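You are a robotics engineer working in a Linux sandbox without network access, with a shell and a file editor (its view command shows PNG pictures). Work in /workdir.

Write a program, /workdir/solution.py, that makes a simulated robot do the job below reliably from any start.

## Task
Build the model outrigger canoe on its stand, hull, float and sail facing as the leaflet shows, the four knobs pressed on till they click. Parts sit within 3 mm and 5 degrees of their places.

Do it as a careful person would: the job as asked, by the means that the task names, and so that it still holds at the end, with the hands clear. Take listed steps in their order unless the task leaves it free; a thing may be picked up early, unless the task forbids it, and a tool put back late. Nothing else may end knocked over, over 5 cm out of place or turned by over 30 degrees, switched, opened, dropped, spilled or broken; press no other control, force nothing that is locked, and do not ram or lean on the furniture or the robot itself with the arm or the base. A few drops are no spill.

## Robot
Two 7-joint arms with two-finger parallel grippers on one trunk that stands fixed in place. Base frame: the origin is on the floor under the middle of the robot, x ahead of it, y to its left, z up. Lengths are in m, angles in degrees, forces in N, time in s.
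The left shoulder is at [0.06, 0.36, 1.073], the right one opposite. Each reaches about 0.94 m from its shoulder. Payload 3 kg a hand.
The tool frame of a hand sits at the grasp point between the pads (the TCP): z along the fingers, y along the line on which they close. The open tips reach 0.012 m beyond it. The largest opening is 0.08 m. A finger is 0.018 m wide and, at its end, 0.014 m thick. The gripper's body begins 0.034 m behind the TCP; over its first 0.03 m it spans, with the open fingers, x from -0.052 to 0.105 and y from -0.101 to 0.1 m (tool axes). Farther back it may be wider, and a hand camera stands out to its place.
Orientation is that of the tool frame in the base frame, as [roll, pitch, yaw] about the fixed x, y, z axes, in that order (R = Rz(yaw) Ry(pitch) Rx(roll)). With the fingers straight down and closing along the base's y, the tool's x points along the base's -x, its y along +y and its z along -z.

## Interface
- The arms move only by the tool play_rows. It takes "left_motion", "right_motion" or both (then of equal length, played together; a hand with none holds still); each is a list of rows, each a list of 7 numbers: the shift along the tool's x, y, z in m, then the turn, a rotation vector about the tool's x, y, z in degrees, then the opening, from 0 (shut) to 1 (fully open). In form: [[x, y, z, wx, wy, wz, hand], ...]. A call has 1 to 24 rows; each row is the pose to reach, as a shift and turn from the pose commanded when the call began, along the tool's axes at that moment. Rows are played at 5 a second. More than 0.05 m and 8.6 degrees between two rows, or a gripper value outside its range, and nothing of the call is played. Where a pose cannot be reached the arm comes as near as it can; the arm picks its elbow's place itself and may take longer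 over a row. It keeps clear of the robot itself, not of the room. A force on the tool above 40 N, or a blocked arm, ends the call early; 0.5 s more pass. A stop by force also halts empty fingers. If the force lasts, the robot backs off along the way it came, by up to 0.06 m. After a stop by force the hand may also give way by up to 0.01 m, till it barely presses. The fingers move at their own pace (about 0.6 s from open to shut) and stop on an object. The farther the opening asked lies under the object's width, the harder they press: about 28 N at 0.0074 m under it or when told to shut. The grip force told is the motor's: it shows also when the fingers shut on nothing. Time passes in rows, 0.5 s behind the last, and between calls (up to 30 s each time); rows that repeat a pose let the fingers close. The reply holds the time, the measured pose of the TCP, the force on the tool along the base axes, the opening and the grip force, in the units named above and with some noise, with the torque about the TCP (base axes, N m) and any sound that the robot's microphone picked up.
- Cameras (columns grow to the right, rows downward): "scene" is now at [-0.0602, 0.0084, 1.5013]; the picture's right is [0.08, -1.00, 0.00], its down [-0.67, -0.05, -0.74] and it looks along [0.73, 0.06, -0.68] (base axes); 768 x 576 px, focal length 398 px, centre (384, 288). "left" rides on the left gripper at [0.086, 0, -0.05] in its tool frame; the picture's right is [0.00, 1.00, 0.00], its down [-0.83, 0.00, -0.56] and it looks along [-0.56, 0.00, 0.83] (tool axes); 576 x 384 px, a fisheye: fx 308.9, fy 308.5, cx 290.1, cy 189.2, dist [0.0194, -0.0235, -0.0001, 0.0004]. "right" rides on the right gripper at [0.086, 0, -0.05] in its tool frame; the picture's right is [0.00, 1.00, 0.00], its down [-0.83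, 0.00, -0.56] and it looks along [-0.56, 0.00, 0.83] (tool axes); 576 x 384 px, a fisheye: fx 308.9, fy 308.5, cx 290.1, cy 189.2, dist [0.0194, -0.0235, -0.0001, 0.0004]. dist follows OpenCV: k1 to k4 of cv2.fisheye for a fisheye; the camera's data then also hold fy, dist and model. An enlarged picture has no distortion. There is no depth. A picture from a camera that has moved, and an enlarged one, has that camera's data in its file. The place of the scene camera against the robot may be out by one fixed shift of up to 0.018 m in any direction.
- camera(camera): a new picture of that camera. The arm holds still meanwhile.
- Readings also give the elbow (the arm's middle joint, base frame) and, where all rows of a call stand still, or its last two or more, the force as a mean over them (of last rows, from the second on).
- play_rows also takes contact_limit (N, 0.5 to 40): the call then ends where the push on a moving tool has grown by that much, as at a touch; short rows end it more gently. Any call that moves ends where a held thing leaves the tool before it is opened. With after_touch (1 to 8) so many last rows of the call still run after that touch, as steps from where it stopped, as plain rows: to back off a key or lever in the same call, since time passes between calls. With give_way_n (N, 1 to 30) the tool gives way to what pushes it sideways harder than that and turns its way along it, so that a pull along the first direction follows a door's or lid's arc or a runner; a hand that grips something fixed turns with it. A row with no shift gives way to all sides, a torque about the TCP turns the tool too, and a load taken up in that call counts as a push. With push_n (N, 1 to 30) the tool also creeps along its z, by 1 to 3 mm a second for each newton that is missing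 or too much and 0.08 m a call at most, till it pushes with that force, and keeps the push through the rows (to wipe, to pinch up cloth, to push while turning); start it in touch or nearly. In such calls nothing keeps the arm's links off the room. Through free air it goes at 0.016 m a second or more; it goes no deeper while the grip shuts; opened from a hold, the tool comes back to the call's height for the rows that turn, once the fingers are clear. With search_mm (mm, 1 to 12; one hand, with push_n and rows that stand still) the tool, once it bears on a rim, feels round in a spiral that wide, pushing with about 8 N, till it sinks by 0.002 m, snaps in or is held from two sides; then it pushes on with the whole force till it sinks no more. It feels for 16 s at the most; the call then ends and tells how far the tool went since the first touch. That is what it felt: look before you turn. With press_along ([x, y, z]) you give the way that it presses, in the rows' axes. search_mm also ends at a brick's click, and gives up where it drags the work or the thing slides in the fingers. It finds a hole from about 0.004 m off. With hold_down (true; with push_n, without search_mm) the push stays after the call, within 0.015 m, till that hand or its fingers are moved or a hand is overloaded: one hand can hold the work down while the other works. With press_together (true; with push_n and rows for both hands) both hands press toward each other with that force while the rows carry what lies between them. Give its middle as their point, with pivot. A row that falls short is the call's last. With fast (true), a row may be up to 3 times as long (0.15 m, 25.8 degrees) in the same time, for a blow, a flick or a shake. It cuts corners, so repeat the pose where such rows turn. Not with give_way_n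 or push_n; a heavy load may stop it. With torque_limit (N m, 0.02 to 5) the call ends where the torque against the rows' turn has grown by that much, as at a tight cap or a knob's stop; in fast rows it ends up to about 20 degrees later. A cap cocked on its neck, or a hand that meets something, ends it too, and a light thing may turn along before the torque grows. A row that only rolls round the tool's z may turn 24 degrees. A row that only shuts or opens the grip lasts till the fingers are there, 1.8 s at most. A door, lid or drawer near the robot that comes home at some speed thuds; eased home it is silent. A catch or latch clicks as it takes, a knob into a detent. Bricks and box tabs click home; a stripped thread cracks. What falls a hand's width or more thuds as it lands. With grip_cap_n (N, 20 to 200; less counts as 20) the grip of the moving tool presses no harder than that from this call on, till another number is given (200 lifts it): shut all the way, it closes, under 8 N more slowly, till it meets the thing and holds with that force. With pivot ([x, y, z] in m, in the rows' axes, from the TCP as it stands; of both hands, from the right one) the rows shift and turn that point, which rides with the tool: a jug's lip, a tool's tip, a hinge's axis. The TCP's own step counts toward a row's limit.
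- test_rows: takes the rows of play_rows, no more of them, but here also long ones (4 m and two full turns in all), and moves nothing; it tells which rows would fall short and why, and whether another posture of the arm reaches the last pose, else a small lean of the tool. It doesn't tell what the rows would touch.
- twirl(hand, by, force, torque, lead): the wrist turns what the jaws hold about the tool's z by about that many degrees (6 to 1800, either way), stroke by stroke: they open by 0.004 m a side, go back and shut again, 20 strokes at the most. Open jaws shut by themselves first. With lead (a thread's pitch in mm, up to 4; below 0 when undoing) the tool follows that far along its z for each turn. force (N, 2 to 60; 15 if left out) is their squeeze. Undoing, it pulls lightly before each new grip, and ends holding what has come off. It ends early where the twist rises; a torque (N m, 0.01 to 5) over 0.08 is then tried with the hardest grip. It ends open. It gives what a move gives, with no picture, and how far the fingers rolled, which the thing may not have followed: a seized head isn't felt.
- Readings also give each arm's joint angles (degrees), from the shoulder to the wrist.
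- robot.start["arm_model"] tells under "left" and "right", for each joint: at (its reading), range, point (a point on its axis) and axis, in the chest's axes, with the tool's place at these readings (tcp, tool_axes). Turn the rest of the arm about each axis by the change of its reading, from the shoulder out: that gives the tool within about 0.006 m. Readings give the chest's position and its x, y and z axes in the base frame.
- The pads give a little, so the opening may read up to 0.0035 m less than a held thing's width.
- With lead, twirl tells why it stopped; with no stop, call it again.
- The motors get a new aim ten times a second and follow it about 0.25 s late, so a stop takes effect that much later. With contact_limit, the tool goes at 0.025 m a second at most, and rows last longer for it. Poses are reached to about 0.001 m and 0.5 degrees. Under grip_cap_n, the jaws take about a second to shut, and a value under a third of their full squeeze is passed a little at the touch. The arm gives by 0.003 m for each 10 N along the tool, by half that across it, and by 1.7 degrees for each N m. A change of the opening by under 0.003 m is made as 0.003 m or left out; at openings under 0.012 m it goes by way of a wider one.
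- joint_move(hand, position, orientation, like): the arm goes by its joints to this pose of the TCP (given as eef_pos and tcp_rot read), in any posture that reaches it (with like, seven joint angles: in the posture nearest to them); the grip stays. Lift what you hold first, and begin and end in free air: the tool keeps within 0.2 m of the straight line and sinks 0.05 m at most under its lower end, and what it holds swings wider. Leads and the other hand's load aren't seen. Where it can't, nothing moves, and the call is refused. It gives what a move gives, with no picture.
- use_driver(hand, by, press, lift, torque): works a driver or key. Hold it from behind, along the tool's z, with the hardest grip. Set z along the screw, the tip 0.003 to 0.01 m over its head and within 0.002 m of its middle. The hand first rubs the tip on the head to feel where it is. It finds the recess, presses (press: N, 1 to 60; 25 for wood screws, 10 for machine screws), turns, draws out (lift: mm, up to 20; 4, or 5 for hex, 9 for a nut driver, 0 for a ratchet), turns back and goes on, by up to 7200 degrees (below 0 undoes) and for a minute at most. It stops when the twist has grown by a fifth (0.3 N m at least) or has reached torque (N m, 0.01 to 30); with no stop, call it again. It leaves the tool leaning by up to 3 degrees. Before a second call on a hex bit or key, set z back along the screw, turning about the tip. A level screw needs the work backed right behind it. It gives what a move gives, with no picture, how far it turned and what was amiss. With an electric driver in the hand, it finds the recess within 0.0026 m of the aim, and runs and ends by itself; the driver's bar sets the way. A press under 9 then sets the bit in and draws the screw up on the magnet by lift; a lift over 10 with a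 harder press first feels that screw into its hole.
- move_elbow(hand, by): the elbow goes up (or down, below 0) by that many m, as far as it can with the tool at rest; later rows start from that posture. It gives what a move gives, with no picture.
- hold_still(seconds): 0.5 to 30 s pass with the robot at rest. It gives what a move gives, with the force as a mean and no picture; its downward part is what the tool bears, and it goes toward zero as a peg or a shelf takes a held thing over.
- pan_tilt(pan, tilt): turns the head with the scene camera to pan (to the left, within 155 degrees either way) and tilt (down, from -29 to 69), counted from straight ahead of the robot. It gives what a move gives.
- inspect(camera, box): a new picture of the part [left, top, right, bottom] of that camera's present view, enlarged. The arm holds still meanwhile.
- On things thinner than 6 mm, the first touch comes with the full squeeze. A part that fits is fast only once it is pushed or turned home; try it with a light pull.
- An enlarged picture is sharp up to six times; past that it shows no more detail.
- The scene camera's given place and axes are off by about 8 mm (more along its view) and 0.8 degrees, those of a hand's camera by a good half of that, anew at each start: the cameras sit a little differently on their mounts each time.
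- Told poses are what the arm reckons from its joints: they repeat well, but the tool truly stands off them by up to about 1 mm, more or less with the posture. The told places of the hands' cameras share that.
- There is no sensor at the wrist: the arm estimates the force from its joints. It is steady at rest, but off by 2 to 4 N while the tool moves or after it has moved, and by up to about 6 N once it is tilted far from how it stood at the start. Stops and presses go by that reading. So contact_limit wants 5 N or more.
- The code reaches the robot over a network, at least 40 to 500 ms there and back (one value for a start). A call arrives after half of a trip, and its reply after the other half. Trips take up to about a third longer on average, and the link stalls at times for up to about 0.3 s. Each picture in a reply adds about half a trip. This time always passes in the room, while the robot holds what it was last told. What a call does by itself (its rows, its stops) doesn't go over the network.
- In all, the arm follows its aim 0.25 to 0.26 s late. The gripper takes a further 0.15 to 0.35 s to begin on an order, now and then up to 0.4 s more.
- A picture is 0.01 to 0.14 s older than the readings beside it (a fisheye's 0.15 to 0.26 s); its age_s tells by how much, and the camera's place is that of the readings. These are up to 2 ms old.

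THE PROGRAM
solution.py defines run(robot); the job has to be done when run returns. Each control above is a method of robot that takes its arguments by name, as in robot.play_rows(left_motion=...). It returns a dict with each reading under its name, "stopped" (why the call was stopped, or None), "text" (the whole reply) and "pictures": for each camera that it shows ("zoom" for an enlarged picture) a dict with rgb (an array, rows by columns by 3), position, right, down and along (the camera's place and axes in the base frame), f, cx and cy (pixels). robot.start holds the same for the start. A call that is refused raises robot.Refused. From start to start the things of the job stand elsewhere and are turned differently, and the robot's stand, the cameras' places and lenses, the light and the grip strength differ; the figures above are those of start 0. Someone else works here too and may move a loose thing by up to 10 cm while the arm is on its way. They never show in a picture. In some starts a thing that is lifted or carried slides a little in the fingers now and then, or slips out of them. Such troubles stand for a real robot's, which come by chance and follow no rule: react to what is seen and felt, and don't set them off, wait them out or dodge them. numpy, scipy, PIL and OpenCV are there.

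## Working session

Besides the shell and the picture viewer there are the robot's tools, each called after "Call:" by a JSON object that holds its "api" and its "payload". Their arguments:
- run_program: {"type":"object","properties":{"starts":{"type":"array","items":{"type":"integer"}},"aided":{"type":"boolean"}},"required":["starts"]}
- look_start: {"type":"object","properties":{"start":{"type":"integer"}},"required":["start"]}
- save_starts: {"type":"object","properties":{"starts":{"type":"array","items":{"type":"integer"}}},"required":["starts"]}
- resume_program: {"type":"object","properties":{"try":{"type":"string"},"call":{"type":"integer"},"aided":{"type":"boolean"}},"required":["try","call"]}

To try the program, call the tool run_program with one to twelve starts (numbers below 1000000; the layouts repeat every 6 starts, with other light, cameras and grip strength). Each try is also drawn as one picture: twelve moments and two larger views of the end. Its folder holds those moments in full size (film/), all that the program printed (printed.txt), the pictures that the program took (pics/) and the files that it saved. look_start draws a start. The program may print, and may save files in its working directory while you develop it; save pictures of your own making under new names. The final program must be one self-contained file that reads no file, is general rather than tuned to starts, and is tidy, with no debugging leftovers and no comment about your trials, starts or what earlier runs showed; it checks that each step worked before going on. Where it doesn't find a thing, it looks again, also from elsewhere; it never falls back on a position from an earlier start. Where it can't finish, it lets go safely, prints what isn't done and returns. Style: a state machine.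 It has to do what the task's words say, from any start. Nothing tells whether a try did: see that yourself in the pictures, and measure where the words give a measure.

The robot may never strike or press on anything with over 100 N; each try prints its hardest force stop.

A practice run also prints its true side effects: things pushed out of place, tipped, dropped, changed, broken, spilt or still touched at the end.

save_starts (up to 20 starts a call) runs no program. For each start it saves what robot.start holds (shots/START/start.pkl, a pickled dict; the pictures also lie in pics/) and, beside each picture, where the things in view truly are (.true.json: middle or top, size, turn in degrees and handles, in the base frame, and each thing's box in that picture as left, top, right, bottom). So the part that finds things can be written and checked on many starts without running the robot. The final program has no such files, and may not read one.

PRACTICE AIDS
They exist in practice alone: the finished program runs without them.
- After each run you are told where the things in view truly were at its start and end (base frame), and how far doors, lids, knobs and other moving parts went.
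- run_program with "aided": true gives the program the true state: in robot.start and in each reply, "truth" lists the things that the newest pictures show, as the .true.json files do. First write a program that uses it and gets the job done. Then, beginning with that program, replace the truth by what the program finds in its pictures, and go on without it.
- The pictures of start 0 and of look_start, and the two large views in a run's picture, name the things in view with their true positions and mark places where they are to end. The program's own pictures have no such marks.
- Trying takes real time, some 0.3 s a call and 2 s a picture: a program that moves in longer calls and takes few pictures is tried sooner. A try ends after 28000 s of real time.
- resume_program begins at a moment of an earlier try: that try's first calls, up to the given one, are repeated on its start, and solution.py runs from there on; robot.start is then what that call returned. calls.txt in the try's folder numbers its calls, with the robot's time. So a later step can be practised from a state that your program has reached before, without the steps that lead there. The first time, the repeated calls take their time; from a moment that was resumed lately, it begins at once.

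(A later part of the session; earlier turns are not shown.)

```bash
cd /workdir; cat src/60_room.py
```

```text
# -------------------------------------------- the leaflet, the room and plans

@dataclass(eq=False)
class Step:
    """A part's place on its base, and how far it slides into that place."""
    name: str
    kind: str
    base: str
    place: tuple
    depth: float

    @property
    def joint(self):
        """The point of the part that has to meet its place first."""
        return np.array([-26 * MM * (self.kind == 'cover'), 0, 0])

    def goal(self, bases, twist=0.0):
        x, y, z, yaw = self.place
        pose = bases[self.base] @ flat(x * MM, y * MM, z * MM, yaw)
        if self.kind == 'boom':
            near, far = (carry(bases[kind], np.array([x, 0, z]) * MM) for kind in ('float', 'hull'))
            along = unit(far - near)
            across = unit(np.cross(pose[:3, 2], along))
            pose = frame((near + far) / 2, np.c_[along, across, np.cross(along, across)])
        return pose @ flat(0, 0, 0, twist)


ENDS = (('bow', 1), ('stern', -1))
STEPS = [Step('hull', 'hull', 'stand', (0, HULL_Y, CRADLE, 0), 6 * MM),
         Step('float', 'float', 'stand', (0, FLOAT_Y, CRADLE, 0), 6 * MM),
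         *(Step(f'{end} cover', 'cover', 'hull', (side * (PEG_X + 26), 0, DECK, 90 - 90 * side), 11 * MM)
           for end, side in ENDS),
         *(Step(f'{end} seat', 'seat', 'hull', (side * SEAT_X, 0, DECK - 10.5, 0), 10.5 * MM) for end, side in ENDS),
         *(Step(f'{end} boom', 'boom', 'hull', (side * PIN_X, -48, DECK, 90), 18 * MM) for end, side in ENDS),
         *(Step(f'{end} knob of the {base}', 'knob', base, (side * PIN_X, 0, DECK + 10, 0), 8 * MM)
           for base in ('hull', 'float') for end, side in ENDS),
         Step('sail', 'sail', 'hull', (STEP_X, 0, DECK - 25, 0), 25 * MM)]
KIT = dict(stand=1, hull=1, leaflet=1, holder=1, sail=1, float=1, cover=2, seat=2, boom=2, knob=4)
TWISTS = dict(seat=(0, 180), boom=(0, 180), knob=range(0, 360, 30))

# Where the tool point goes in a part's frame (mm), the tool's yaw there, the width it grips and how poor that is.
GRIPS = dict(
    stand=[((0, FLOAT_Y, 31), yaw, 33, 0) for yaw in (0, 180)],
    hull=[((x, 0, 38), yaw, 48, abs(x) / 10) for x in (0, -15, 15) for yaw in (0, 180)],
    float=[((x, 0, 21.5), yaw, 24, abs(x) / 30) for x in (0, -15, 15, 28, -78, -88) for yaw in (0, 180)],
    cover=[((40, 0, 34), 0, 8, 0), ((40, 0, 34), 180, 8, 4), ((-39, 0, 13.5), 0, 41, 3), ((-39, 0, 13.5), 180, 41, 3)],
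    seat=[((0, 0, 24), yaw, 48, 0) for yaw in (0, 180)] + [((0, 0, 20), yaw, 22, 2) for yaw in (90, 270)],
    boom=[((x, 0, 13.5), yaw, 14, abs(x) / 25) for x in (-70, *range(-60, 61, 12), 70) for yaw in (0, 180)],
    knob=[((0, 0, 13.5), yaw, 16, 0) for yaw in range(0, 360, 30)],
    sail=[((0, 0, 212), yaw, 12, 0) for yaw in range(0, 360, 30)])
TILTS = (0, 8, -8, 16, -16, 24, -24, 32, 40)

# Where a part that lies anyhow can be pinched (mm), the line on which the fingers close, the width and how poor that is.
X, Y, Z = np.eye(3)
PINCHES = dict(
    hull=[((x, 0, 39), Y, 48, abs(x) / 15) for x in (0, -15, 15, -30, 30)]
    + [((x, 0, 57), X, 20, 2) for x in (-PEG_X, PEG_X)],
    float=[((x, 0, 19), Y, 24, abs(x) / 40) for x in (0, -25, 25, -78, 78)]
    + [((x, 0, 19), turn('x', roll) @ Y, 23, 2) for x in (-78, 78) for roll in range(20, 180, 20)]
    + [((x, 0, z), X, width, cost) for x in (-PIN_X, PIN_X) for z, width, cost in ((42, 12, 0), (47, 12, 1), (58, 6, 3))],
    cover=[((40, 0, 32), Y, 8, 0), ((-39, 0, 6), Y, 41, 0), ((40, 0, 32), turn('y', 15) @ X, 13.5, 1),
           ((-42, 0, 6), Z, 11.4, 1), ((-4, -11, 6), Z, 11.4, 1), ((-4, 11, 6), Z, 11.4, 1)],
    seat=[((0, 0, 14.5), Y, 48, 0), ((0, 0, 9), Z, 18.3, 0)] + [((0, y, 14.5), X, 22, 0) for y in (0, -15, 15)],
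    boom=[((x, 0, 5), line, width, abs(x) / 40) for x in range(-60, 61, 20) for line, width in ((Y, 14), (Z, 9.7))],
    knob=[((0, 0, 6), turn('z', yaw) @ X, 16, 0) for yaw in range(0, 180, 15)] + [((0, 0, 7.5), Z, 15, 1)],
    sail=[((0, 0, 40), turn('z', yaw) @ X, 12, 0) for yaw in range(0, 180, 20)])
LEANS = np.array([frame(rotation=Rotation.from_rotvec((x, y, 0), degrees=True).as_matrix())
                  for x, y in itertools.product(range(-180, 181, 10), repeat=2) if np.hypot(x, y) <= 180])


def spare_to_grip(kind):
    return (20 if kind == 'sail' else 12) * MM


def spare_to_release(kind):
    return (20 if kind == 'sail' else 7) * MM


def grip_in_part(point, yaw, tilt):
    """A tilted tool keeps the fingertips' lowest corner as high as an upright one does."""
    pose = tool_pose(np.array(point) * MM, yaw, tilt)
    rise = 12 * (np.cos(tilt * DEG) - 1) + 9 * abs(np.sin(tilt * DEG))
    return shifted(pose, np.r_[-6 * pose[:2, 2], rise] * MM)


def grips_on(thing):
    """The grips on a thing, by number: (tool pose in the thing's frame, width, how poor it is)."""
    if not thing.astray:
        return {number: (grip_in_part(point, yaw, tilt), width * MM, cost + abs(tilt) / 10)
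                for number, ((point, yaw, width, cost), tilt) in enumerate(itertools.product(GRIPS[thing.kind], TILTS))}
    grips, up, floor = {}, thing.pose[2, :3], thing.corners[:, 2].min() + 0.5 * MM
    ways = itertools.product(PINCHES[thing.kind], (-1, 1), range(0, 360, 8), (0, 3 * MM, 6 * MM))
    for number, ((point, line, width, cost), side, tilt, rise) in enumerate(ways):
        across = unit(np.cross(line, (1, 2, 3)))
        along = across * np.cos(tilt * DEG) + np.cross(line, across) * np.sin(tilt * DEG)
        if abs(line @ up) > 0.5 or along @ up > -0.6:
            continue
        grip = frame((point - 4 * along) * MM, np.c_[np.cross(side * line, along), side * line, along])
        rise += max(0, floor - gripper_bottom((thing.pose @ grip)[None], width * MM + spare_to_grip(thing.kind))[0])
        if rise < 10 * MM and -rise * along @ up < 7 * MM:
            grip = shifted(grip, rise * up)
            cost += 4 * abs(line @ up) + (1 + along @ up) + rise / (6 * MM)
            if thing.kind != 'sail':
                cost += ways_down(thing, inverse(grip), width * MM)[0][0]
            grips[number] = grip, width * MM, cost
    return grips


def ways_down(thing, in_tool, width):
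    """(cost, pose over the origin) to let a load go in: the more upright and the less it falls, the better.

    The sail can't stand by itself, so it is laid down.
    """
    poses = LEANS[LEANS[:, 2, :3] @ in_tool[2, :3] < -0.17].copy()
    gripper = gripper_bottom(poses @ inverse(in_tool), width + spare_to_release(thing.kind)) - 0.3 * MM
    part = lowest(poses, thing.shape.extremes)
    poses[:, 2, 3] = -np.minimum(part, gripper)
    lean = np.arccos(poses[:, 2, 2].clip(-1, 1)) / DEG
    costs = np.abs(lean - 90 * (thing.kind == 'sail')) / 10 + (part + poses[:, 2, 3]) / (5 * MM)
    return [(costs[index], poses[index]) for index in np.argsort(costs)[:8]]


def gripper_bottom(poses, opening):
    """Per tool pose: the height of the gripper's lowest point, less the room to leave there."""
    boxes = gripper_boxes(opening)
    return ((corners_of(boxes) @ poses[:, 2, :3].T).min(1) - boxes[:, 6:]).min(0) + poses[:, 2, 3]


def corners_of(boxes):
    return np.stack([boxes[:, index] for index in itertools.product((0, 3), (1, 4), (2, 5))], 1)


def gripper_boxes(opening):
    """Rows of (low corner, high corner, room to leave) in the tool frame."""
    gap = opening / MM / 2
    boxes = [(-25, -102, -46, 25, 102, -34, 3), (-32, -102, -100, 32, 102, -45, 3), (-53, -19, -90, -25, 19, -43, 3),
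             (68, -17, -80, 106, 17, -39, 3), (25, -17, -100, 70, 17, -52, 3), (-48, -48, -160, 48, 48, -100, 5)]
    for side in (-1, 1):
        for x, near, far, low, high, room in ((9, 0, 14.5, -6, 12, 0.7), (10.5, 8, 22, -15, -6, 1), (12, 3, 27, -34, -15, 2)):
            y = sorted((side * (gap + near), side * (gap + far)))
            boxes.append((-x, y[0], low, x, y[1], high, room))
    return np.array(boxes) * MM


@dataclass(eq=False)
class Thing:
    """A thing is built in once it has a step; it is astray when it doesn't stand upright on the table."""
    kind: str
    pose: np.ndarray
    step: Step = None
    astray: bool = False

    @property
    def shape(self):
        return SHAPES[self.kind]

    @property
    def middle(self):
        return carry(self.pose, self.shape.middle)

    @property
    def corners(self):
        return carry(self.pose, self.shape.corners)

    @property
    def cloud(self):
        return carry(self.pose, self.shape.cloud)


def cloud_of(things):
    return np.concatenate([np.zeros((0, 3))] + [thing.cloud for thing in things])


def canoe(stand, steps):
    """The stand at this pose with what these steps build on it."""
    bases = dict(stand=stand)
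    for step in STEPS[:2]:
        bases[step.kind] = step.goal(bases)
    return [Thing('stand', stand)] + [Thing(step.kind, step.goal(bases), step) for step in steps]


@dataclass
class Load:
    thing: Thing
    in_tool: np.ndarray
    width: float
    pinched: bool

    def is_gone(self, width):
        return width < 2 * MM or width < 0.6 * self.width

    @property
    def droop(self):
        """How far it may tip down on the way, where its weight hangs to one side of the fingers."""
        lever = abs(carry(self.in_tool, self.thing.shape.middle)[0])
        return 0.0 if self.thing.kind == 'sail' else min(lever, 0.035)


@dataclass
class Plan:
    """Which hand takes a thing how, and which of the offered goals it serves."""
    hand: Hand
    grip: np.ndarray
    width: float
    goal: int
    cost: float
    choice: tuple


class Clearance:
    """The room that the table, the wall and some points leave for one hand at one opening, with or without a load."""

    def __init__(self, room, hand, opening, points, load=None):
        self.room, self.arm, self.boxes, self.points, self.load = room, hand.arm, gripper_boxes(opening), points, load

    def gaps(self, poses, boxes, points):
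        """Per pose and box: its distance from the nearest obstacle, less the room to leave."""
        corners, gaps = corners_of(boxes), []
        for pose in poses:
            placed = carry(pose, corners)
            low, high = placed.min((0, 1)) - 0.02, placed.max((0, 1)) + 0.02
            local = carry(inverse(pose), points[np.all((points > low) & (points < high), 1)])[:, None]
            outside = np.maximum(np.maximum(boxes[:, :3] - local, local - boxes[:, 3:6]), 0)
            to_points = np.sqrt(np.einsum('pbi,pbi->pb', outside, outside).min(0, initial=0.02 ** 2))
            to_room = np.minimum(placed[..., 2].min(1) - self.room.height, low[1] - self.room.right)
            gaps.append(np.minimum(to_points, to_room) - boxes[:, 6])
        return np.array(gaps)

    def arm_fits(self, poses):
        joints, reached = self.arm.solve(np.array(poses))
        balls = self.arm.balls(joints)
        _, right, bottom = balls.min((0, 1)) - BALL
        if not reached.all() or bottom < self.room.height or right < self.room.right + 0.015:
            return False
        tall = cKDTree(np.r_[self.points[self.points[:, 2] > bottom], [(9, 9, 9)]])
        return tall.query(balls, distance_upper_bound=0.1)[0].min() > BALL

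    def approach(self, pose, height):
        """What it costs to come straight down on this pose; None where the arm can't."""
        poses = [raised(pose, rise) for rise in np.linspace(0, height, 4)]
        gaps = self.gaps(poses, self.boxes, self.points)
        if gaps.min() < 0 or not self.arm_fits(poses):
            return None
        return 2 * max(0, 1 - gaps[:, :6].min() / (8 * MM))

    def is_free(self, way, margin):
        poses = way[:1] + [pose for a, b in zip(way, way[1:]) for pose in self.arm.line(a, b, 0.02)]
        if self.gaps(poses, self.boxes, self.points).min() < margin:
            return False
        if self.load and margin > 0:
            box = np.r_[self.load.thing.shape.low, self.load.thing.shape.high, 0][None]
            points = np.r_[self.points, cloud_of(self.room.built()) + UP * self.load.droop]
            if self.gaps(np.array(poses) @ self.load.in_tool, box, points).min() < margin:
                return False
        return self.arm_fits(poses[1:])

    def exits(self, end):
        """Pairs of poses by which the hand gets into the open: straight up, then perhaps back or upright."""
        for rise in (0, 0.02, 0.04, 0.065, 0.095, 0.14, 0.2, 0.27):
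            top = raised(end, rise)
            if rise and not self.is_free([raised(end, 0.01), top], -2 * MM):
                return
            onward = [top] + [shifted(top, (-pull, 0, pull / 2)) for pull in (0.08, 0.2) if top[0, 3] - pull > 0.4]
            if top[2, 2] > -0.95:
                onward.append(tool_pose(top[:3, 3] + UP * 0.08, heading(top) / DEG))
            yield from ([top, pose] for pose in onward if self.is_free([top, pose], 0.008))

    def access(self, pose, height):
        """Like approach, but the hand also has to get from there to above the loose parts."""
        cost, exits = self.approach(pose, height), self.exits(raised(pose, height))
        return cost if cost is not None and any(way[1][2, 3] > self.room.height + 0.12 for way in exits) else None


class Room:
    """The table with the things on it, and the room that they leave for the arms."""

    def __init__(self):
        self.things = []
        self.height, self.front, self.right, self.left = 0.74, None, -np.inf, None

    def all(self, kind):
        return [thing for thing in self.things if thing.kind == kind]

    def the(self, kind):
        if not self.all(kind):
            raise Lost(f'the {kind} is not in sight')
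        return self.all(kind)[0]

    def missing(self):
        return [kind for kind, count in KIT.items() if len(self.all(kind)) < count]

    def forget(self, thing):
        """A thing that isn't where it was has to be found anew, unless others are built on it."""
        bases = ['stand'] + [other.step.base for other in self.things if other.step]
        if thing in self.things and thing.kind not in bases:
            self.things.remove(thing)

    def to_do(self):
        return [step for step in STEPS if all(thing.step is not step for thing in self.things)]

    def others(self, *things):
        return [thing for thing in self.things if thing not in things]

    def built(self):
        return [thing for thing in self.things if thing.step or thing.kind == 'stand']

    def loose(self):
        """The parts that are still to be fitted."""
        return [thing for thing in self.others(*self.built()) if thing.kind in GRIPS]

    def scene(self, *but):
        return [(thing.shape, thing.pose) for thing in self.others(*but)]

    def settle(self, thing):
        """A thing that seems to lie about on the table top lies right on it."""
        gap = thing.corners[:, 2].min() - self.height
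        if gap < 3.5 * MM:
            thing.pose = raised(thing.pose, -gap)
            if lean_of(thing.pose) < 3 and thing.kind != 'sail':
                thing.pose, thing.astray = level(thing.pose, self.height), False

    def shift(self, thing, pose):
        """Give a thing a new pose; what is built on it goes along."""
        change = pose @ inverse(thing.pose)
        for other in self.others(thing):
            if other.step and (other.step.base == thing.kind or thing.kind == 'stand'):
                other.pose = change @ other.pose
        thing.pose = pose

    def riders(self):
        """The stand and all that would slide along with it."""
        back = inverse(self.the('stand').pose)
        return self.built() + [thing for thing in self.loose()
                               if np.all(np.abs(carry(back, thing.middle)[:2]) < SHAPES['stand'].high[:2])]

    def slid(self, place, *but):
        """The riders as they would stand with the stand at this place."""
        change = place @ inverse(self.the('stand').pose)
        return [Thing(thing.kind, change @ thing.pose) for thing in self.riders() if thing not in but]

    def can_slide(self, place):
        """Whether the stand gets to this place without running into anything."""
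        stand, points = self.the('stand').pose, cKDTree(np.r_[cloud_of(self.others(*self.riders())), [(9, 9, 9)]])
        gaps = [points.query(cloud_of(self.slid(between(stand, place, share))), distance_upper_bound=0.02)[0].min()
                for share in np.linspace(0, 1, 2 + int(apart(stand, place)[0] / 0.012))]
        return min(gaps) > min(gaps[0] - MM, 7 * MM)

    def is_clear(self, thing, *but):
        """Whether the thing has room where it is."""
        return cKDTree(thing.cloud).query(cloud_of(self.others(*but)), distance_upper_bound=0.03)[0].min() > 0.012

    def overlaps(self, thing):
        """Whether a good share of the thing would be inside another one."""
        points = carry(thing.pose, thing.shape.paint[0][1])
        return any(shape.contains(carry(inverse(pose), points)).mean() > 0.25 for shape, pose in self.scene(thing))

    def plan(self, hands, thing, goals, depth=0.0, around=None, around_goal=None, keep=None):
        """The best way to take a thing to one of the goals (None: just to take it); keep is a plan to prefer."""
        around = self.others(thing) if around is None else around
        here, there = cloud_of(around + [thing]), cloud_of(around if around_goal is None else around_goal)
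        grips, options = grips_on(thing), []
        numbers, tools = np.array(list(grips)), np.array([grip[0] for grip in grips.values()])
        for hand in hands if grips else []:
            picks, can_pick = hand.arm.solve(thing.pose @ tools)
            usable = np.flatnonzero(can_pick)
            for number, goal in enumerate(goals if len(usable) else []):
                places, can_place = hand.arm.solve((thing.pose if goal is None else goal) @ tools[usable])
                ends = np.stack([picks[usable], places])
                strain = (np.abs(ends[..., 6]) / 4 + 2 * (ends[..., 5] < NEAR_FLIP)).sum(0) + (places[:, 3] < 45 * DEG)
                for index, extra in zip(numbers[usable[can_place]], strain[can_place]):
                    kept = keep is not None and keep.choice == (hand.side, index, number)
                    options.append((grips[index][2] + extra - 20 * kept, hand, index, number))
        best, taking = None, {}
        for cost, hand, index, number in sorted(options, key=lambda option: option[0]):
            if best and cost >= best.cost:
                break
            grip, width, _ = grips[index]
            if (hand, index) not in taking:
                clearance = Clearance(self, hand, width + spare_to_grip(thing.kind), here)
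                taking[hand, index] = clearance.access(thing.pose @ grip, 0.045)
            extras = [taking[hand, index]]
            if extras[0] is not None and goals[number] is not None:
                clearance = Clearance(self, hand, width + spare_to_release(thing.kind), there)
                extras.append(clearance.access(goals[number] @ grip, depth + 0.03))
            if None not in extras and (best is None or cost + sum(extras) < best.cost):
                best = Plan(hand, grip, width, number, cost + sum(extras), (hand.side, index, number))
        return best

    def free_places(self, thing, around, rest=np.eye(4)):
        """Poses for a thing on the bare table: roomy, within easy reach and near by; the best first."""
        points = cloud_of(around)
        low, tall = (cKDTree(np.r_[points[points[:, 2] > self.height + z, :2], [(9, 9)]]) for z in (-1, 0.045))
        grid = itertools.product(np.arange(self.front + 0.05, 0.8, 0.025),
                                 np.arange(self.right + 0.14, self.left - 0.1, 0.025), range(0, 360, 45))
        poses = np.array([flat(x, y, self.height, yaw) for x, y, yaw in grid]) @ rest
        marks = carry_each(poses, thing.shape.cloud[::max(1, len(thing.shape.cloud) // 60)])[..., :2]
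        gap, headroom = (tree.query(marks, distance_upper_bound=cap)[0].min(1).clip(0, cap)
                         for tree, cap in ((low, 0.045), (tall, 0.11)))
        scores = gap + 0.3 * headroom - 0.1 * np.linalg.norm(poses[:, :2, 3] - thing.pose[:2, 3], axis=1)
        scores -= 0.1 * np.abs(poses[:, 0, 3] - 0.66) + 0.005 * np.abs(poses[:, 0, 0] * poses[:, 1, 0])
        inside = np.all((marks > (self.front + 0.02, self.right + 0.06)) & (marks < (1, self.left - 0.04)), (1, 2))
        usable = np.flatnonzero((gap > 0.015) & inside)
        return poses[usable[np.argsort(-scores[usable])]]

    def places_for_load(self, hand, places):
        """Those of the places to which the hand can take its load, one by one; those hard on the wrist come last."""
        if not len(places):
            return
        thing, in_tool = hand.load.thing, hand.load.in_tool
        clearance = Clearance(self, hand, hand.width + spare_to_release(thing.kind), cloud_of(self.others(thing)))
        joints, reached = hand.arm.solve(places @ inverse(in_tool))
        for place in places[reached][np.argsort(joints[reached, 5] < NEAR_FLIP, kind='stable')][:250]:
            if clearance.approach(raised(place, MM) @ inverse(in_tool), 0.04) is not None:
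                yield place

    def lookouts(self, hand, point, radius):
        """Tool poses from which the hand's camera sees a point closely from several sides."""
        clearance, poses = Clearance(self, hand, FULL_OPENING, cloud_of(self.things)), []
        for yaw in np.array([-120, -40, 40, 120]) + hand.arm.bearing(frame(point)) / DEG:
            options = (tool_pose(point, yaw, tilt) @ frame((-0.03, 0, -back - 0.6 * radius))
                       for back in (0.08, 0.13, 0.2) for tilt in (-10, 10, -30, 30))
            poses += itertools.islice((pose for pose in options if clearance.approach(pose, 0.02) == 0), 1)
        return poses

    def way_out(self, hand):
        """The least shift along the table that takes the load from under what hangs over it."""
        cloud, points = hand.load.thing.cloud, cloud_of(self.others(hand.load.thing))
        plan_view, solid = cKDTree(cloud[:, :2]), cKDTree(points)
        clearance = Clearance(self, hand, hand.width, points)
        for length, yaw in [(0, 0), *itertools.product((0.015, 0.03, 0.05, 0.08), range(0, 360, 30))]:
            shift = turn('z', yaw) @ (length, 0, length and 2 * MM)
            offsets, nearest = plan_view.query((points - shift)[:, :2], distance_upper_bound=4 * MM)
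            if np.any(points[offsets < 1, 2] > cloud[nearest[offsets < 1], 2] + 8 * MM):
                continue
            gaps = [solid.query(cloud + share * shift, distance_upper_bound=0.01)[0].min() for share in (0, 0.3, 0.6, 1)]
            if not length or (min(gaps) > min(gaps[0] - MM, 3 * MM)
                              and clearance.is_free([hand.pose, shifted(hand.pose, shift)], -2 * MM)):
                return shift
        return np.zeros(3)

    def cruising_height(self, hand, target):
        """The hand passes over loose parts even where they have been moved; a load stays as low as that allows."""
        if not hand.load:
            return self.height + 0.14
        thing, ahead = hand.load.thing, (target - hand.pose)[:2, 3]
        tops = [other.corners[:, 2].max() for other in self.loose()
                if other.kind != 'sail' and (other.middle - thing.middle)[:2] @ ahead > 0]
        return max(tops, default=self.height) + 0.012 + hand.pose[2, 3] - thing.corners[:, 2].min()

    def toll(self, way, load):
        """The length of a way; for a load, what runs over the canoe's narrow gaps or the table's edge counts more."""
        point = carry(load.in_tool, load.thing.shape.middle) if load else np.zeros(3)
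        corners = np.array([carry(pose, point) for pose in way])
        lengths = np.linalg.norm(np.diff(corners, axis=0), axis=1)
        if load is None or load.thing.kind == 'hull':
            return lengths.sum()
        points = np.linspace(corners[:-1], corners[1:], 30)
        along, across, _ = carry(inverse(self.the('stand').pose), points).T
        risk = np.select([(np.abs(along) < 0.13) & (across < 0.06), points.T[0] < self.front + 0.05,
                          (np.abs(along) < 0.15) & (across < 0.09)], [10, 10, 3])
        return lengths @ (1 + risk.mean(1))

    def detour(self, clearance, start, end):
        """Waypoints that lower the toll on the way across; or none."""
        grid = itertools.product(clearance.arm.line(start, end)[::-2], np.arange(self.front + 0.05, 0.82, 0.02),
                                 (start[2, 3], end[2, 3]))
        vias = np.array([frame((x, pose[1, 3], z), pose[:3, :3]) for pose, x, z in grid])
        ways = [way for via in vias[clearance.arm.solve(vias)[1]]
                for way in ([via], [shifted(start, (via - start)[:3, 3] * (1, 0, 1)), via])]
        direct, *tolls = (self.toll([start, *way, end], clearance.load) for way in [[]] + ways)
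        ways = [ways[index] for index in np.argsort(tolls)[:50] if tolls[index] < direct - 0.1]
        return next((way for way in ways if clearance.is_free([start, *way, end], 0.012)), [])

    def route(self, hand, target):
        """Waypoints to the target: up, across where there is room, and down; None if there is no such way."""
        load, height = hand.load, self.cruising_height(hand, target)
        clearance = Clearance(self, hand, max(hand.width, hand.opening), cloud_of(self.others(load and load.thing)), load)

        def cost(way):
            low, across = sum(max(0, height - pose[2, 3]) for pose in way[1:3]), self.toll(way[1:3], None)
            return self.toll([hand.pose] + way[:2], load) + across * (1 + 15 * low) + self.toll(way[2:], load)

        pairs = itertools.product(clearance.exits(hand.pose), clearance.exits(target))
        ways = sorted((out + back[::-1] + [target] for out, back in pairs), key=cost)
        way = next((way for margin in (0.015, 0.008) for way in ways if clearance.is_free(way[1:3], margin)), None)
        for option in [ways[0], way] if way and load else []:
            vias = self.detour(clearance, *option[1:3])
            if vias:
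                return option[:2] + vias + option[2:]
        return way
```

```bash
cd /workdir; cat src/70_sight.py
```

```text
# ------------------------------------------------------------ finding things

ROUGH = dict(stand=(5, 2), hull=(5, 2), float=(6, 2), leaflet=(12, 3), sail=(4, 4))
FACES = [frame(rotation=turn(axis, degrees))
         for axis, degrees in (('x', 0), ('x', 90), ('x', -90), ('x', 180), ('y', 90), ('y', -90))]


def sight(view, thing, spread, scene):
    return locate(view, thing.shape, thing.pose, spread, scene)


def convincing(fit):
    return fit.quality > 0.5 and fit.colour > 0.15 and fit.quality + fit.colour / 2 > 0.9


def rank(fit):
    return fit.merit + 0.5 * fit.colour + 0.1 * np.log(fit.points + 1)


def on_table(kind, mm=None, degrees=None, sag=0.05):
    """How far a thing that stands on the table may be off after a rough look."""
    mm, degrees = ROUGH.get(kind, (4, 5)) if mm is None else (mm, degrees)
    lean, sag = (1.5, 1) if kind == 'sail' else (0.03, sag)
    return spread_of([mm, mm, sag], [lean, lean, degrees])


def anyhow(thing, mm):
    """How far a thing that lies anyhow may be off: it rolls most easily about its long axis."""
    shape, axes = thing.shape, thing.pose[:3, :3]
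    variance = shape.cloud.var(0)
    degrees = np.minimum(mm * MM / np.sqrt(variance.sum() - variance) / DEG, 12)
    return spread_of(mm, degrees, axes, -axes @ shape.cloud.mean(0))


def leeway(thing, closely=False):
    if thing.astray:
        return anyhow(thing, 0.7 if closely else 1.5)
    return on_table(thing.kind, 1, 1, sag=0.7) if closely else on_table(thing.kind)


class Poll:
    """What the colours in some views say on the pose of one more thing of a kind, upright or tumbled."""

    def __init__(self, room, views, kind, tumbled):
        self.room, self.views, self.kind, self.tumbled = room, views, kind, tumbled
        self.shape, self.random = SHAPES[kind], np.random.default_rng(0)
        self.body, self.taken = self.shape.paint[0][1], cKDTree(np.r_[cloud_of(room.things), [(9, 9, 9)]])
        self.votes = [[self._votes(view, colour) for colour, _ in self.shape.paint] for view in views]

    def _votes(self, view, colour):
        """Known things have no say; where a thing may lie on them, only those of a like colour have none."""
        known = view.silhouette(self.room.scene(), ALIKE[colour] if self.tumbled else COLOURS)
        fringe = 3 + 2 * int(1.5 * MM * view.scale(view.onto_height(view.centre, self.room.height)[0]))
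        blind = cv2.dilate(known | view.silhouette(view.covers), np.ones((fringe, fringe)))
        return colour_votes(view, colour, blind > 0)

    def on_top(self, points, margin=0.0):
        """Which points lie over the table top, in front of the leaflet or beside it."""
        room, (x, y) = self.room, points.T[:2]
        over = (x > room.front - margin) & (x < 1.1 + margin) & (y > room.right - margin) & (y < room.left + margin)
        for leaflet in room.all('leaflet'):
            local = carry(inverse(leaflet.pose), points)
            over &= (local[:, 1] < margin - 0.1) | (np.abs(local[:, 0]) > 0.22)
        return over

    def possible(self, poses):
        """Which poses lie on the table and clear of known things. The leaflet and the stand face the robot."""
        room, middles = self.room, carry_each(poses, self.shape.middle[None])[:, 0]
        facing = (poses[:, 0, 1] > 0.6) | (self.kind not in ('leaflet', 'stand'))
        if self.kind == 'leaflet':
            return facing & self.on_top(middles, 0.02)
        x, _, z = carry_each(poses, self.shape.extremes[::1 + len(self.shape.extremes) // 24]).T
        clear = self.taken.query(middles, distance_upper_bound=0.02)[0] > (4 if self.tumbled else 12) * MM
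        return (facing & clear & self.on_top(middles) & (x.max(0) < 1.12)
                & (x.min(0) > room.front - 0.04 - 0.06 * self.tumbled) & (z.min(0) > room.height - 3 * MM))

    def scores(self, poses):
        """The mean vote on each pose."""
        votes = [vote[view.at(view.project(carry_each(poses, points)))]
                 for view, votes in zip(self.views, self.votes) for (_, points), vote in zip(self.shape.paint, votes)]
        return np.concatenate(votes, 1).mean(1)

    def shaken(self, poses, size):
        """The poses moved at random, so that their points move by about this size."""
        variance, free = self.body.var(0), self.tumbled
        shifts, turns = self.random.normal(size=(2, len(poses), 3))
        turns *= np.minimum(size / np.sqrt(variance.sum() - variance), 0.35)
        turns = np.einsum('nij,nj->ni', poses[:, :3, :3], turns) * (free, free, 1)
        shaken = poses.copy()
        shaken[:, :3, :3] = Rotation.from_rotvec(turns).as_matrix() @ poses[:, :3, :3]
        shaken[:, :3, 3] += size * shifts * (1, 1, free) + (poses - shaken)[:, :3, :3] @ self.body.mean(0)
        return shaken

    def trials(self, face, count):
        """Poses on this face that put some point of the shape on a pixel of its colour."""
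        random, height, batches = self.random, self.room.height, [np.zeros((0, 4, 4))]
        for view, votes in zip(self.views, self.votes):
            seeds = np.argwhere(votes[0] > 0)[:, ::-1]
            seeds = seeds[self.on_top(view.onto_height(seeds, height), 0.6 if self.kind == 'leaflet' else 0.03)]
            if len(seeds) < 12:
                continue
            poses = np.tile(face, (count, 1, 1))
            poses[:, :3] = Rotation.from_rotvec(np.outer(random.uniform(0, 2 * np.pi, count), UP)).as_matrix() @ face[:3]
            poses = self.shaken(poses, 6 * MM * self.tumbled)
            rise = 0.065 * self.tumbled * random.random(count) ** 3
            poses[:, 2, 3] += height + rise - lowest(poses, self.shape.extremes)
            points = np.einsum('nij,nj->ni', poses[:, :3, :3], random.choice(self.body, count)) + poses[:, :3, 3]
            poses[:, :2, 3] += (view.onto_height(random.choice(seeds, count), points[:, 2:]) - points)[:, :2]
            batches.append(poses)
        return np.concatenate(batches)

    def spot(self, face, count):
        """The best few (score, pose) on about this face, by ever finer random trials."""
        poses, radius = self.trials(face, 11000 // len(self.views)), self.shape.radius
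        sizes = np.geomspace(0.12 * radius, 0.5 * MM, 8) if self.tumbled else np.array([0.12, 0.06, 0.03]) * radius
        for size in [*sizes, 0]:
            poses = poses[self.possible(poses)]
            scores, best = self.scores(poses), []
            marks, left = carry_each(poses, self.body[:8]).reshape(-1, 24), scores.copy()
            while len(best) < (count if not size else 8 if self.tumbled else 24) and left.max(initial=0) > 0:
                best.append(left.argmax())
                left[np.abs(marks - marks[best[-1]]).mean(1) < 0.08 * radius] = 0
            if not size or not best:
                return list(zip(scores[best], poses[best]))
            poses = np.r_[poses[best], self.shaken(np.repeat(poses[best], 2400 // len(best), 0), size)]

    def spots(self, count=3):
        """Rough poses on all the faces on which the thing may rest, the best first."""
        faces = [face for face in FACES if np.ptp(self.shape.corners @ face[2, :3]) < 0.1] if self.tumbled else FACES[:1]
        spots = [spot for face in faces for spot in self.spot(face, count)]
        return [pose for _, pose in sorted(spots, key=lambda spot: -spot[0])]


def search(room, view, kind):
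    """The best match in the view for one more upright thing of this kind, or None."""
    if kind == 'sail':
        poses = [holder.pose @ flat(0, 0, 7.5 * MM, yaw) for holder in room.all('holder') for yaw in (0, 90, 180, 270)]
    else:
        poses = Poll(room, [view], kind, tumbled=False).spots()
    if kind == 'hull':
        poses += [pose @ flat(0, 0, 0, 180) for pose in poses]
    spread = on_table(kind) if kind == 'sail' else on_table(kind, 3 + 30 * SHAPES[kind].radius, 5)
    fits = [sight(view, Thing(kind, pose), spread, room.scene()) for pose in poses]
    fits = [fit for fit in fits if convincing(fit) or (kind == 'leaflet' and fit.colour > 0.4)]
    return max(fits, key=rank, default=None)


def take_stock(room, views, kinds):
    """Add to the room those missing things of these kinds that the views show upright."""
    for kind in kinds:
        while kind in room.missing():
            fits = [fit for fit in (search(room, view, kind) for view in views) if fit]
            if not fits:
                break
            room.things.append(Thing(kind, max(fits, key=rank).pose))


def confirm(room, views):
    """Follow the stand if it has been moved, and forget the things that the views show to be gone."""
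    stand = room.the('stand')
    for mm, degrees in ((5, 2), (15, 5), (45, 12)):
        fit = max((sight(view, stand, on_table('stand', mm, degrees), room.scene(stand)) for view in views), key=rank)
        if convincing(fit):
            if apart(fit.pose, stand.pose)[0] > 4 * MM:
                room.shift(stand, fit.pose)
            break
    for thing in room.others(*room.built(), *room.all('leaflet')):
        scene, points = room.scene(thing), carry(thing.pose, thing.shape.paint[0][1])
        clear = [view for view in views if np.mean(view.inside(view.project(points)) & ~view.hidden(points, scene)) > 0.6]
        if clear and not any(convincing(sight(view, thing, leeway(thing), scene)) for view in clear):
            room.things.remove(thing)


def leads(room, views, kind):
    """A few points at which the views suggest a missing part."""
    fits = sorted(filter(None, (search(room, view, kind) for view in views)), key=rank, reverse=True)
    poses = [fit.pose for fit in fits] + Poll(room, views, kind, tumbled=True).spots()
    points = []
    for point in (carry(pose, SHAPES[kind].middle) for pose in poses):
        if all(np.linalg.norm((point - other)[:2]) > 0.03 + SHAPES[kind].radius / 2 for other in points):
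            points.append(point)
    return points[:2]


def recognise(room, views, kind):
    """The part of this kind that close views from several sides show, however it lies; or None."""
    shape, scene, fits = SHAPES[kind], room.scene(), []
    for tumbled in (False, True)[kind == 'sail':]:
        for pose in Poll(room, views, kind, tumbled).spots(2):
            for _ in range(2):
                spread = anyhow(Thing(kind, pose), 2) if tumbled else on_table(kind)
                fit = refine([(view, shape) for view in views], pose, pose, spread, scene)
                pose = fit.pose
            fit.colour = np.mean([colour_match(view, shape, pose, scene) for view in views])
            if not room.overlaps(Thing(kind, pose)):
                fits.append((fit.merit + 0.03 * (not tumbled), fit))
    merit, fit = max(fits, key=lambda pair: pair[0], default=(0, None))
    if merit < 0.62:
        return None
    if kind == 'boom' and fit.pose[2, 2] < 0:
        fit.pose = fit.pose @ frame(2 * shape.middle, turn('x', 180))
    thing = Thing(kind, fit.pose, astray=True)
    room.settle(thing)
    return thing


def measure_table(room, views):
    """The edges of the table top. The wall stands at its right edge."""
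    points = []
    for view in views:
        top = (view.colours['table'] & (view.silhouette(view.covers) == 0)).astype(np.uint8)
        count, labels = cv2.connectedComponents(cv2.morphologyEx(top, cv2.MORPH_OPEN, np.ones((9, 9))))
        patches = [np.argwhere(labels == label)[::5, ::-1] for label in range(1, count)]
        patches = [view.onto_height(patch, room.height) for patch in patches if len(patch) > 1000]
        points += [patch for patch in patches if 0.55 < np.median(patch[:, 0]) < 1.0]
    if not points:
        raise Lost('the table is not in sight')
    points = np.concatenate(points)
    points = points[points[:, 0] < 1.0]
    strips = [[points[np.rint(points[:, axis] / 0.02) == number, 1 - axis] for number in numbers]
              for axis, numbers in ((1, range(-20, 28)), (0, range(29, 45)))]
    along, across = (np.array([(strip.min(), strip.max()) for strip in group if len(strip)]) for group in strips)
    room.front, (room.right, room.left) = np.percentile(along[:, 0], 60), np.median(across, 0)
```

```bash
cd /workdir; sed -n 1,340p src/80_job.py
```

```text
# --------------------------------------------------------- the state machine

REST = dict(left=(0.45, 0.55, 1.05), right=(0.42, -0.36, 1.05))
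OVERVIEWS = [dict(left=(0.55, 0.29, 1.12), right=(0.53, -0.16, 1.13)),
             dict(left=(0.66, 0.42, 1.1), right=(0.62, -0.02, 1.12)),
             dict(left=(0.62, 0.12, 1.1), right=(0.6, -0.34, 1.12))]
HALVES = dict(left=(-0.12, 0.62), right=(-0.52, 0.25))
HOVER, ENTRY, HANDOVER = 2.5 * MM, 4 * MM, 70 * MM
TIGHT = ('cover', 'seat', 'sail')
PROBES = [(0, 0), (0, 0), (-1, 0), (1, 0), (0, 1), (0, -1), (-2, 0), (2, 0)]
LEAD = dict(hull=0.6 * MM, float=0.6 * MM, knob=0.4 * MM)
PRESS_LIMIT = 35
PATIENCE, TROUBLE, DETOUR = 40, 3, 1


def say(*words):
    print(*words, flush=True)


class Skills:
    """Moving and looking, as the states need them."""

    def __init__(self, robot):
        readings = dict(robot.start)
        self.hands = {side: Hand(robot, side, readings) for side in ('left', 'right')}
        self.room = Room()

    def other(self, hand):
        return self.hands['left' if hand.side == 'right' else 'right']

    def free_hands(self):
        return [hand for hand in self.hands.values() if not hand.load]

    def go(self, hand, target):
        way = self.room.route(hand, target)
        if way is None:
            raise Trouble(f'there is no free way for the {hand.side} hand')
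        hand.move(*way, stride=0.02 if hand.load else 0.04, roomy=True)

    def rest(self, hand):
        if not hand.load and apart(hand.pose, tool_pose(REST[hand.side]))[0] > 0.02:
            self.go(hand, tool_pose(REST[hand.side]))

    def travel(self, hand, target):
        self.rest(self.other(hand))
        self.go(hand, target)

    def grasp(self, thing, make_plan):
        """Look at the thing from close by and grip it; the plan is checked anew for the pose that is seen."""
        plan = make_plan(None)
        for _ in range(3):
            if plan is None:
                break
            hand = plan.hand
            hand.opening = plan.width + spare_to_grip(thing.kind)
            self.travel(hand, raised(thing.pose @ plan.grip, 0.045))
            self.find(hand.look(thing.corners, 0.15), thing, leeway(thing))
            if thing.astray:
                self.room.settle(thing)
            former, plan = plan, make_plan(plan)
            if plan and plan.choice == former.choice:
                self.close_in(thing, plan)
                return plan
        raise Trouble(f'no grip on the {thing.kind} holds up at a closer look')

    def close_in(self, thing, plan):
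        """Grip the thing where the hand's camera sees it, which takes out the arm's own error."""
        hand = plan.hand
        hand.move(raised(thing.pose @ plan.grip, 0.025))
        pose = self.see(hand.look(thing.corners, 0.12), thing, leeway(thing, closely=True))
        hand.move(raised(pose @ plan.grip, 0.012), stride=0.012)
        hand.move(pose @ plan.grip, stride=0.006)
        seen = inverse(hand.pose) @ pose
        hand.grip(0)
        if not max(plan.width - 6 * MM, 2.5 * MM) < hand.width < plan.width + (6 if thing.astray else 2) * MM:
            self.room.forget(thing)
            raise Lost(f'the fingers shut on {hand.width / MM:.0f} mm, not on the {thing.kind}')
        in_tool = inverse(plan.grip)
        in_tool[[0, 2], 3] = seen[[0, 2], 3]
        hand.load = Load(thing, in_tool, hand.width, thing.astray)

    def lift(self, hand):
        """Draw the load up, the sail along its mast, and see how it hangs in the fingers."""
        thing = hand.load.thing
        if thing.kind == 'sail' and not thing.astray:
            hand.move(shifted(hand.pose, thing.pose[:3, 2] * 0.04), stride=0.008)
        else:
            clear = shifted(hand.pose, self.room.way_out(hand))
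            hand.move(clear, raised(clear, 0.02), stride=0.008)
        self.find_load(hand.look(thing.corners, 0.2), hand)

    def release(self, hand, kind, way_out):
        hand.load = None
        hand.grip(hand.width + MM + spare_to_release(kind))
        hand.move(shifted(hand.pose, way_out), stride=0.01)

    def set_down(self, hand, places):
        """Lower the load on the first of the places that the hand can serve, and let go."""
        room, thing, back = self.room, hand.load.thing, inverse(hand.load.in_tool)
        places = (place for batch in places for place in itertools.islice(room.places_for_load(hand, batch), 6))
        place = next((place for place in places if room.route(hand, raised(place, 0.02) @ back)), None)
        if place is None:
            raise Trouble(f'there is no free place for the {thing.kind}')
        self.travel(hand, raised(place, 0.02) @ back)
        with suppress(Lost):
            self.find_load(hand.look(thing.corners, 0.2), hand)
        hand.move(raised(place, 0.008) @ inverse(hand.load.in_tool), stride=0.006)
        hand.touch_down(thing.pose[2, 3] - place[2, 3])
        self.release(hand, thing.kind, UP * 0.04)
        thing.pose = place

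    def overview(self, places):
        """A wide view of its half of the table from each hand."""
        views = []
        for side, hand in self.hands.items():
            hand.opening = 0.0
            self.travel(hand, tool_pose(places[side], tilt=-18))
            hand.grip(0)
            views.append(hand.look([(x, y, self.room.height) for x in (0.5, 1.0) for y in HALVES[side]], 0))
        return views

    def examine(self, kind, point):
        """Look at a point closely from several sides; a part of this kind that lies there joins the room."""
        room, radius, views = self.room, SHAPES[kind].radius, []
        hand, poses = max(((hand, room.lookouts(hand, point, radius)) for hand in self.free_hands()),
                          key=lambda pair: len(pair[1]) - np.linalg.norm(pair[0].pose[:3, 3] - point))
        around = point + np.array(list(itertools.product((-1, 1), (-1, 1), (0,)))) * (0.03 + 0.8 * radius)
        for pose in poses:
            hand.opening = FULL_OPENING
            self.travel(hand, pose)
            views.append(hand.look(around, 0.0, detail=2.5))
        thing = recognise(room, views, kind) if len(views) > 1 else None
        room.things += [thing] if thing else []
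        return thing

    def see(self, view, thing, spread):
        """A thing's pose in the view; it has to be about where it is expected."""
        room = self.room
        fit = sight(view, thing, spread, room.scene(thing))
        if fit.merit < (0.52 if thing in room.built() else 0.58):
            room.forget(thing)
            raise Lost(f'the {thing.kind} is not where it was')
        return fit.pose

    def find(self, view, thing, spread):
        """Update a thing's pose from the view. The stand and what lies in its cradles are expected level."""
        room = self.room
        if thing.kind == 'stand' or (thing.step and thing.step.base == 'stand'):
            room.shift(thing, level(thing.pose, room.height + CRADLE * MM * (thing.kind != 'stand')))
        room.shift(thing, self.see(view, thing, spread))

    def find_load(self, view, hand):
        """Update how the load lies in the fingers: it slides along the pads and swings between them."""
        thing, axes = hand.load.thing, hand.pose[:3, :3]
        lever, scene = thing.pose[:3, 3] - hand.pose[:3, 3], self.room.scene(thing)
        fit = sight(view, thing, spread_of((1, 0.4, 1), (0.6, 1.5, 1), axes, lever), scene)
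        for enough, mm, degrees in ((0.8, (5, 0.7, 7), (2, 10, 3)), (0.6, (5, 1.5, 7), (8, 20, 8))):
            if min(fit.quality, fit.proof) < enough:
                slid = sight(view, thing, spread_of(mm, degrees, axes, lever), scene)
                fit = slid if slid.merit > fit.merit + 0.05 else fit
        self.accept_load(fit, hand)

    def accept_load(self, fit, hand):
        if fit.merit < 0.62:
            raise Lost(f'the {hand.load.thing.kind} is not seen in the fingers')
        hand.load.thing.pose, hand.load.in_tool = fit.pose, inverse(hand.pose) @ fit.pose


class Planner(Skills):
    """What to take next, where to put what is in the way, and where to slide the stand."""

    def __init__(self, robot):
        super().__init__(robot)
        self.step = self.stand_home = self.work_place = None

    def stand_is_away(self):
        return apart(self.room.the('stand').pose, self.work_place)[0] > 0.02

    def track(self):
        """The stand all along its way to the work place, and the whole canoe there."""
        stand = self.room.the('stand').pose
        if not self.stand_is_away():
            return canoe(stand, STEPS)
        way = [Thing('stand', between(stand, self.work_place, share)) for share in (0, 0.3, 0.6)]
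        return way + canoe(self.work_place, STEPS)

    def plan_step(self, thing, step, without=(), keep=None):
        """A plan for the step with this thing, among the things as they will stand when its turn comes."""
        room, earlier, away = self.room, STEPS[:STEPS.index(step)], self.stand_is_away()
        if thing.astray:
            return None
        built = room.built()
        if away or step is not self.step:
            built = canoe(self.work_place if away else room.the('stand').pose, earlier)
        gone = {other.kind for other in earlier + [step]} if step is not self.step else ()
        rest = [other for other in room.others(thing, *room.built(), *without) if other.kind not in gone]
        bases = {other.kind: other.pose for other in built}
        goals = [step.goal(bases, twist) for twist in TWISTS.get(step.kind, (0,))]
        if step.kind == 'hull' and away:
            return room.plan([self.hands['right']], thing, goals, step.depth, room.built() + rest, built + rest, keep)
        return room.plan(self.free_hands(), thing, goals, step.depth, built + rest, keep=keep)

    def next_step_for(self, thing):
        return next(step for step in self.room.to_do() if step.kind == thing.kind)

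    def in_the_way(self, thing, pose):
        """Whether the stand would run into the thing at this pose, or the canoe would all but shut it in."""
        track, placed = cloud_of(self.track()), Thing(thing.kind, pose)
        gaps, nearest = cKDTree(track).query(placed.cloud)
        if not 0.012 < gaps.min() < 0.15:
            return gaps.min() < 0.15
        placed.pose = shifted(pose, 6 * MM * unit((track[nearest[gaps.argmin()]] - placed.middle) * (1, 1, 0)))
        return self.plan_step(placed, self.next_step_for(thing), [thing]) is None

    def free_places(self, thing, rest=np.eye(4)):
        return self.room.free_places(thing, self.room.others(thing) + self.track(), rest)

    def spare_places(self, thing):
        """A free place to which the thing can be taken, and from which it can be fitted; or none."""
        room, hands = self.room, self.free_hands()
        if room.plan(hands, thing, [None]) is None:
            return []
        if thing.astray:
            return [None]
        places = (place for place in self.free_places(thing)[:60] if room.plan(hands, thing, [place])
                  and self.plan_step(Thing(thing.kind, place), self.next_step_for(thing), [thing])
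                  and not self.in_the_way(thing, place))
        return list(itertools.islice(places, 1))

    def places_to_let_go(self, hand):
        """Batches of poses for the load, from the most upright that the grip allows on."""
        room, thing = self.room, hand.load.thing
        for _, rest in ways_down(thing, hand.load.in_tool, hand.width):
            if thing.kind != 'hull':
                yield self.free_places(thing, rest)
            yield room.free_places(thing, room.others(thing), rest)

    def neighbours(self, thing):
        """The loose parts that keep the hands off this one."""
        room, hands = self.room, self.free_hands()
        near = [other for other in room.loose() if other is not thing and other.kind != 'sail'
                and np.linalg.norm(other.middle - thing.middle) < 0.13 + other.shape.radius + thing.shape.radius]
        return near if room.plan(hands, thing, [None], around=room.others(thing, *near)) else []

    def handle(self):
        """The stand is slid by the float, or by its cradle while that is empty."""
        return next((thing for thing in self.room.built() if thing.kind == 'float'), self.room.the('stand'))

    def plan_slide(self, place, keep=None):
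        room, handle = self.room, self.handle()
        goal = place @ inverse(room.the('stand').pose) @ handle.pose
        around = room.slid(place, handle) + room.others(*room.riders())
        return room.plan(self.free_hands(), handle, [goal], around_goal=around, keep=keep)

    def stand_places(self, thing):
        """Places near by to which the stand can be slid so that the thing is no longer shut in, the best first."""
        room, options = self.room, []
        for shift in itertools.product((0, -0.015, 0.03, 0.06), (0, -0.04, 0.04, -0.08, 0.08), [0]):
            place = shifted(room.the('stand').pose, shift)
            if any(shift) and thing not in room.riders() and room.can_slide(place):
                around = room.slid(place) + room.others(thing, *room.riders())
                plan = room.plan(self.free_hands(), thing, [None], around=around)
                options += [(plan.cost + 20 * np.linalg.norm(shift), place)] if plan else []
        return (place for _, place in sorted(options, key=lambda option: option[0]) if self.plan_slide(place))


class Job(Planner):
    """Each state is a method that returns the next state."""

    def __init__(self, robot):
        super().__init__(robot)
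        self.hand = self.thing = self.place = None
        self.twist = self.attempt = 0
        self.patience, self.unsure, self.doubts = PATIENCE, False, []

    def run(self):
        state = self.calibrate
        while state:
            try:
                state = state() if self.patience > 0 else self.give_up()
            except (Trouble, ValueError) as trouble:
                say('Trouble:', trouble)
                self.patience -= TROUBLE
                state = self.recover

    # ---- the joint that is being made

    def goal(self):
        return self.step.goal({thing.kind: thing.pose for thing in self.room.built()}, self.twist)

    def miss(self):
        """How far the load's joint is off its place, along the axes of the room."""
        return carry(self.thing.pose, self.step.joint) - carry(self.goal(), self.step.joint)

    def look_at_joint(self, mm, lean=0.25):
        """Update the poses of the load and of its base from one picture."""
        hand, step = self.hand, self.step
        around = np.array(list(itertools.product((-1, 1), repeat=3))) * (0.09, 0.09, 0)
        joint = carry(self.goal(), step.joint)
        if step.kind == 'sail':
            return self.look_at_foot(joint + UP * step.depth, mm)
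        view = hand.look(np.r_[self.thing.corners, joint + around])
        self.find_load(view, hand)
        for kind in {'boom': ('hull', 'float'), 'hull': ()}.get(step.kind, (step.base,)):
            give = 0.15 if kind == 'stand' else lean
            self.find(view, self.room.the(kind), spread_of([mm, mm, 0.3 + give], [give, give, mm / 2]))

    def look_at_foot(self, hole, mm):
        """The mast's foot hangs far below the camera, so it takes a much enlarged picture."""
        hand, sail, hull = self.hand, self.thing, self.room.the('hull')
        former = sail.pose
        self.find_load(hand.look(sail.corners), hand)
        view = hand.look([hole, sail.pose[:3, 3]], 0.16, detail=5)
        self.find(view, hull, on_table('hull', mm, 0.2))
        spread = spread_of(0.2, (0.3, 0.3, 0.7), lever=sail.pose[:3, 3] - hand.pose[:3, 3])
        new, old = (sight(view, Thing('foot', pose), spread, self.room.scene(sail)) for pose in (sail.pose, former))
        self.accept_load(old if old.merit > new.merit + 0.05 else new, hand)

    def in_place(self, thing):
        distance, angle = apart(thing.pose, self.goal())
        return distance < 3.5 * MM and (lean_of(thing.pose) if thing.kind == 'knob' else angle) < 3.5

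    # ---- states: finding things

    def calibrate(self):
        for side, hand in self.hands.items():
            for places in OVERVIEWS:
                if hand.trust < 0.65:
                    hand.move(tool_pose(places[side]), stride=0.04, roomy=True)
                    hand.calibrate()
        return self.survey

    def survey(self):
        """Find the table and all that stands on it, from further places where something is missing."""
        room = self.room
        for places in OVERVIEWS:
            views = self.overview(places)
            if room.front is None:
                for hand, view in zip(self.hands.values(), views):
                    top = itertools.product(np.linspace(0.56, 0.95, 40), np.linspace(*HALVES[hand.side], 70), [room.height])
```

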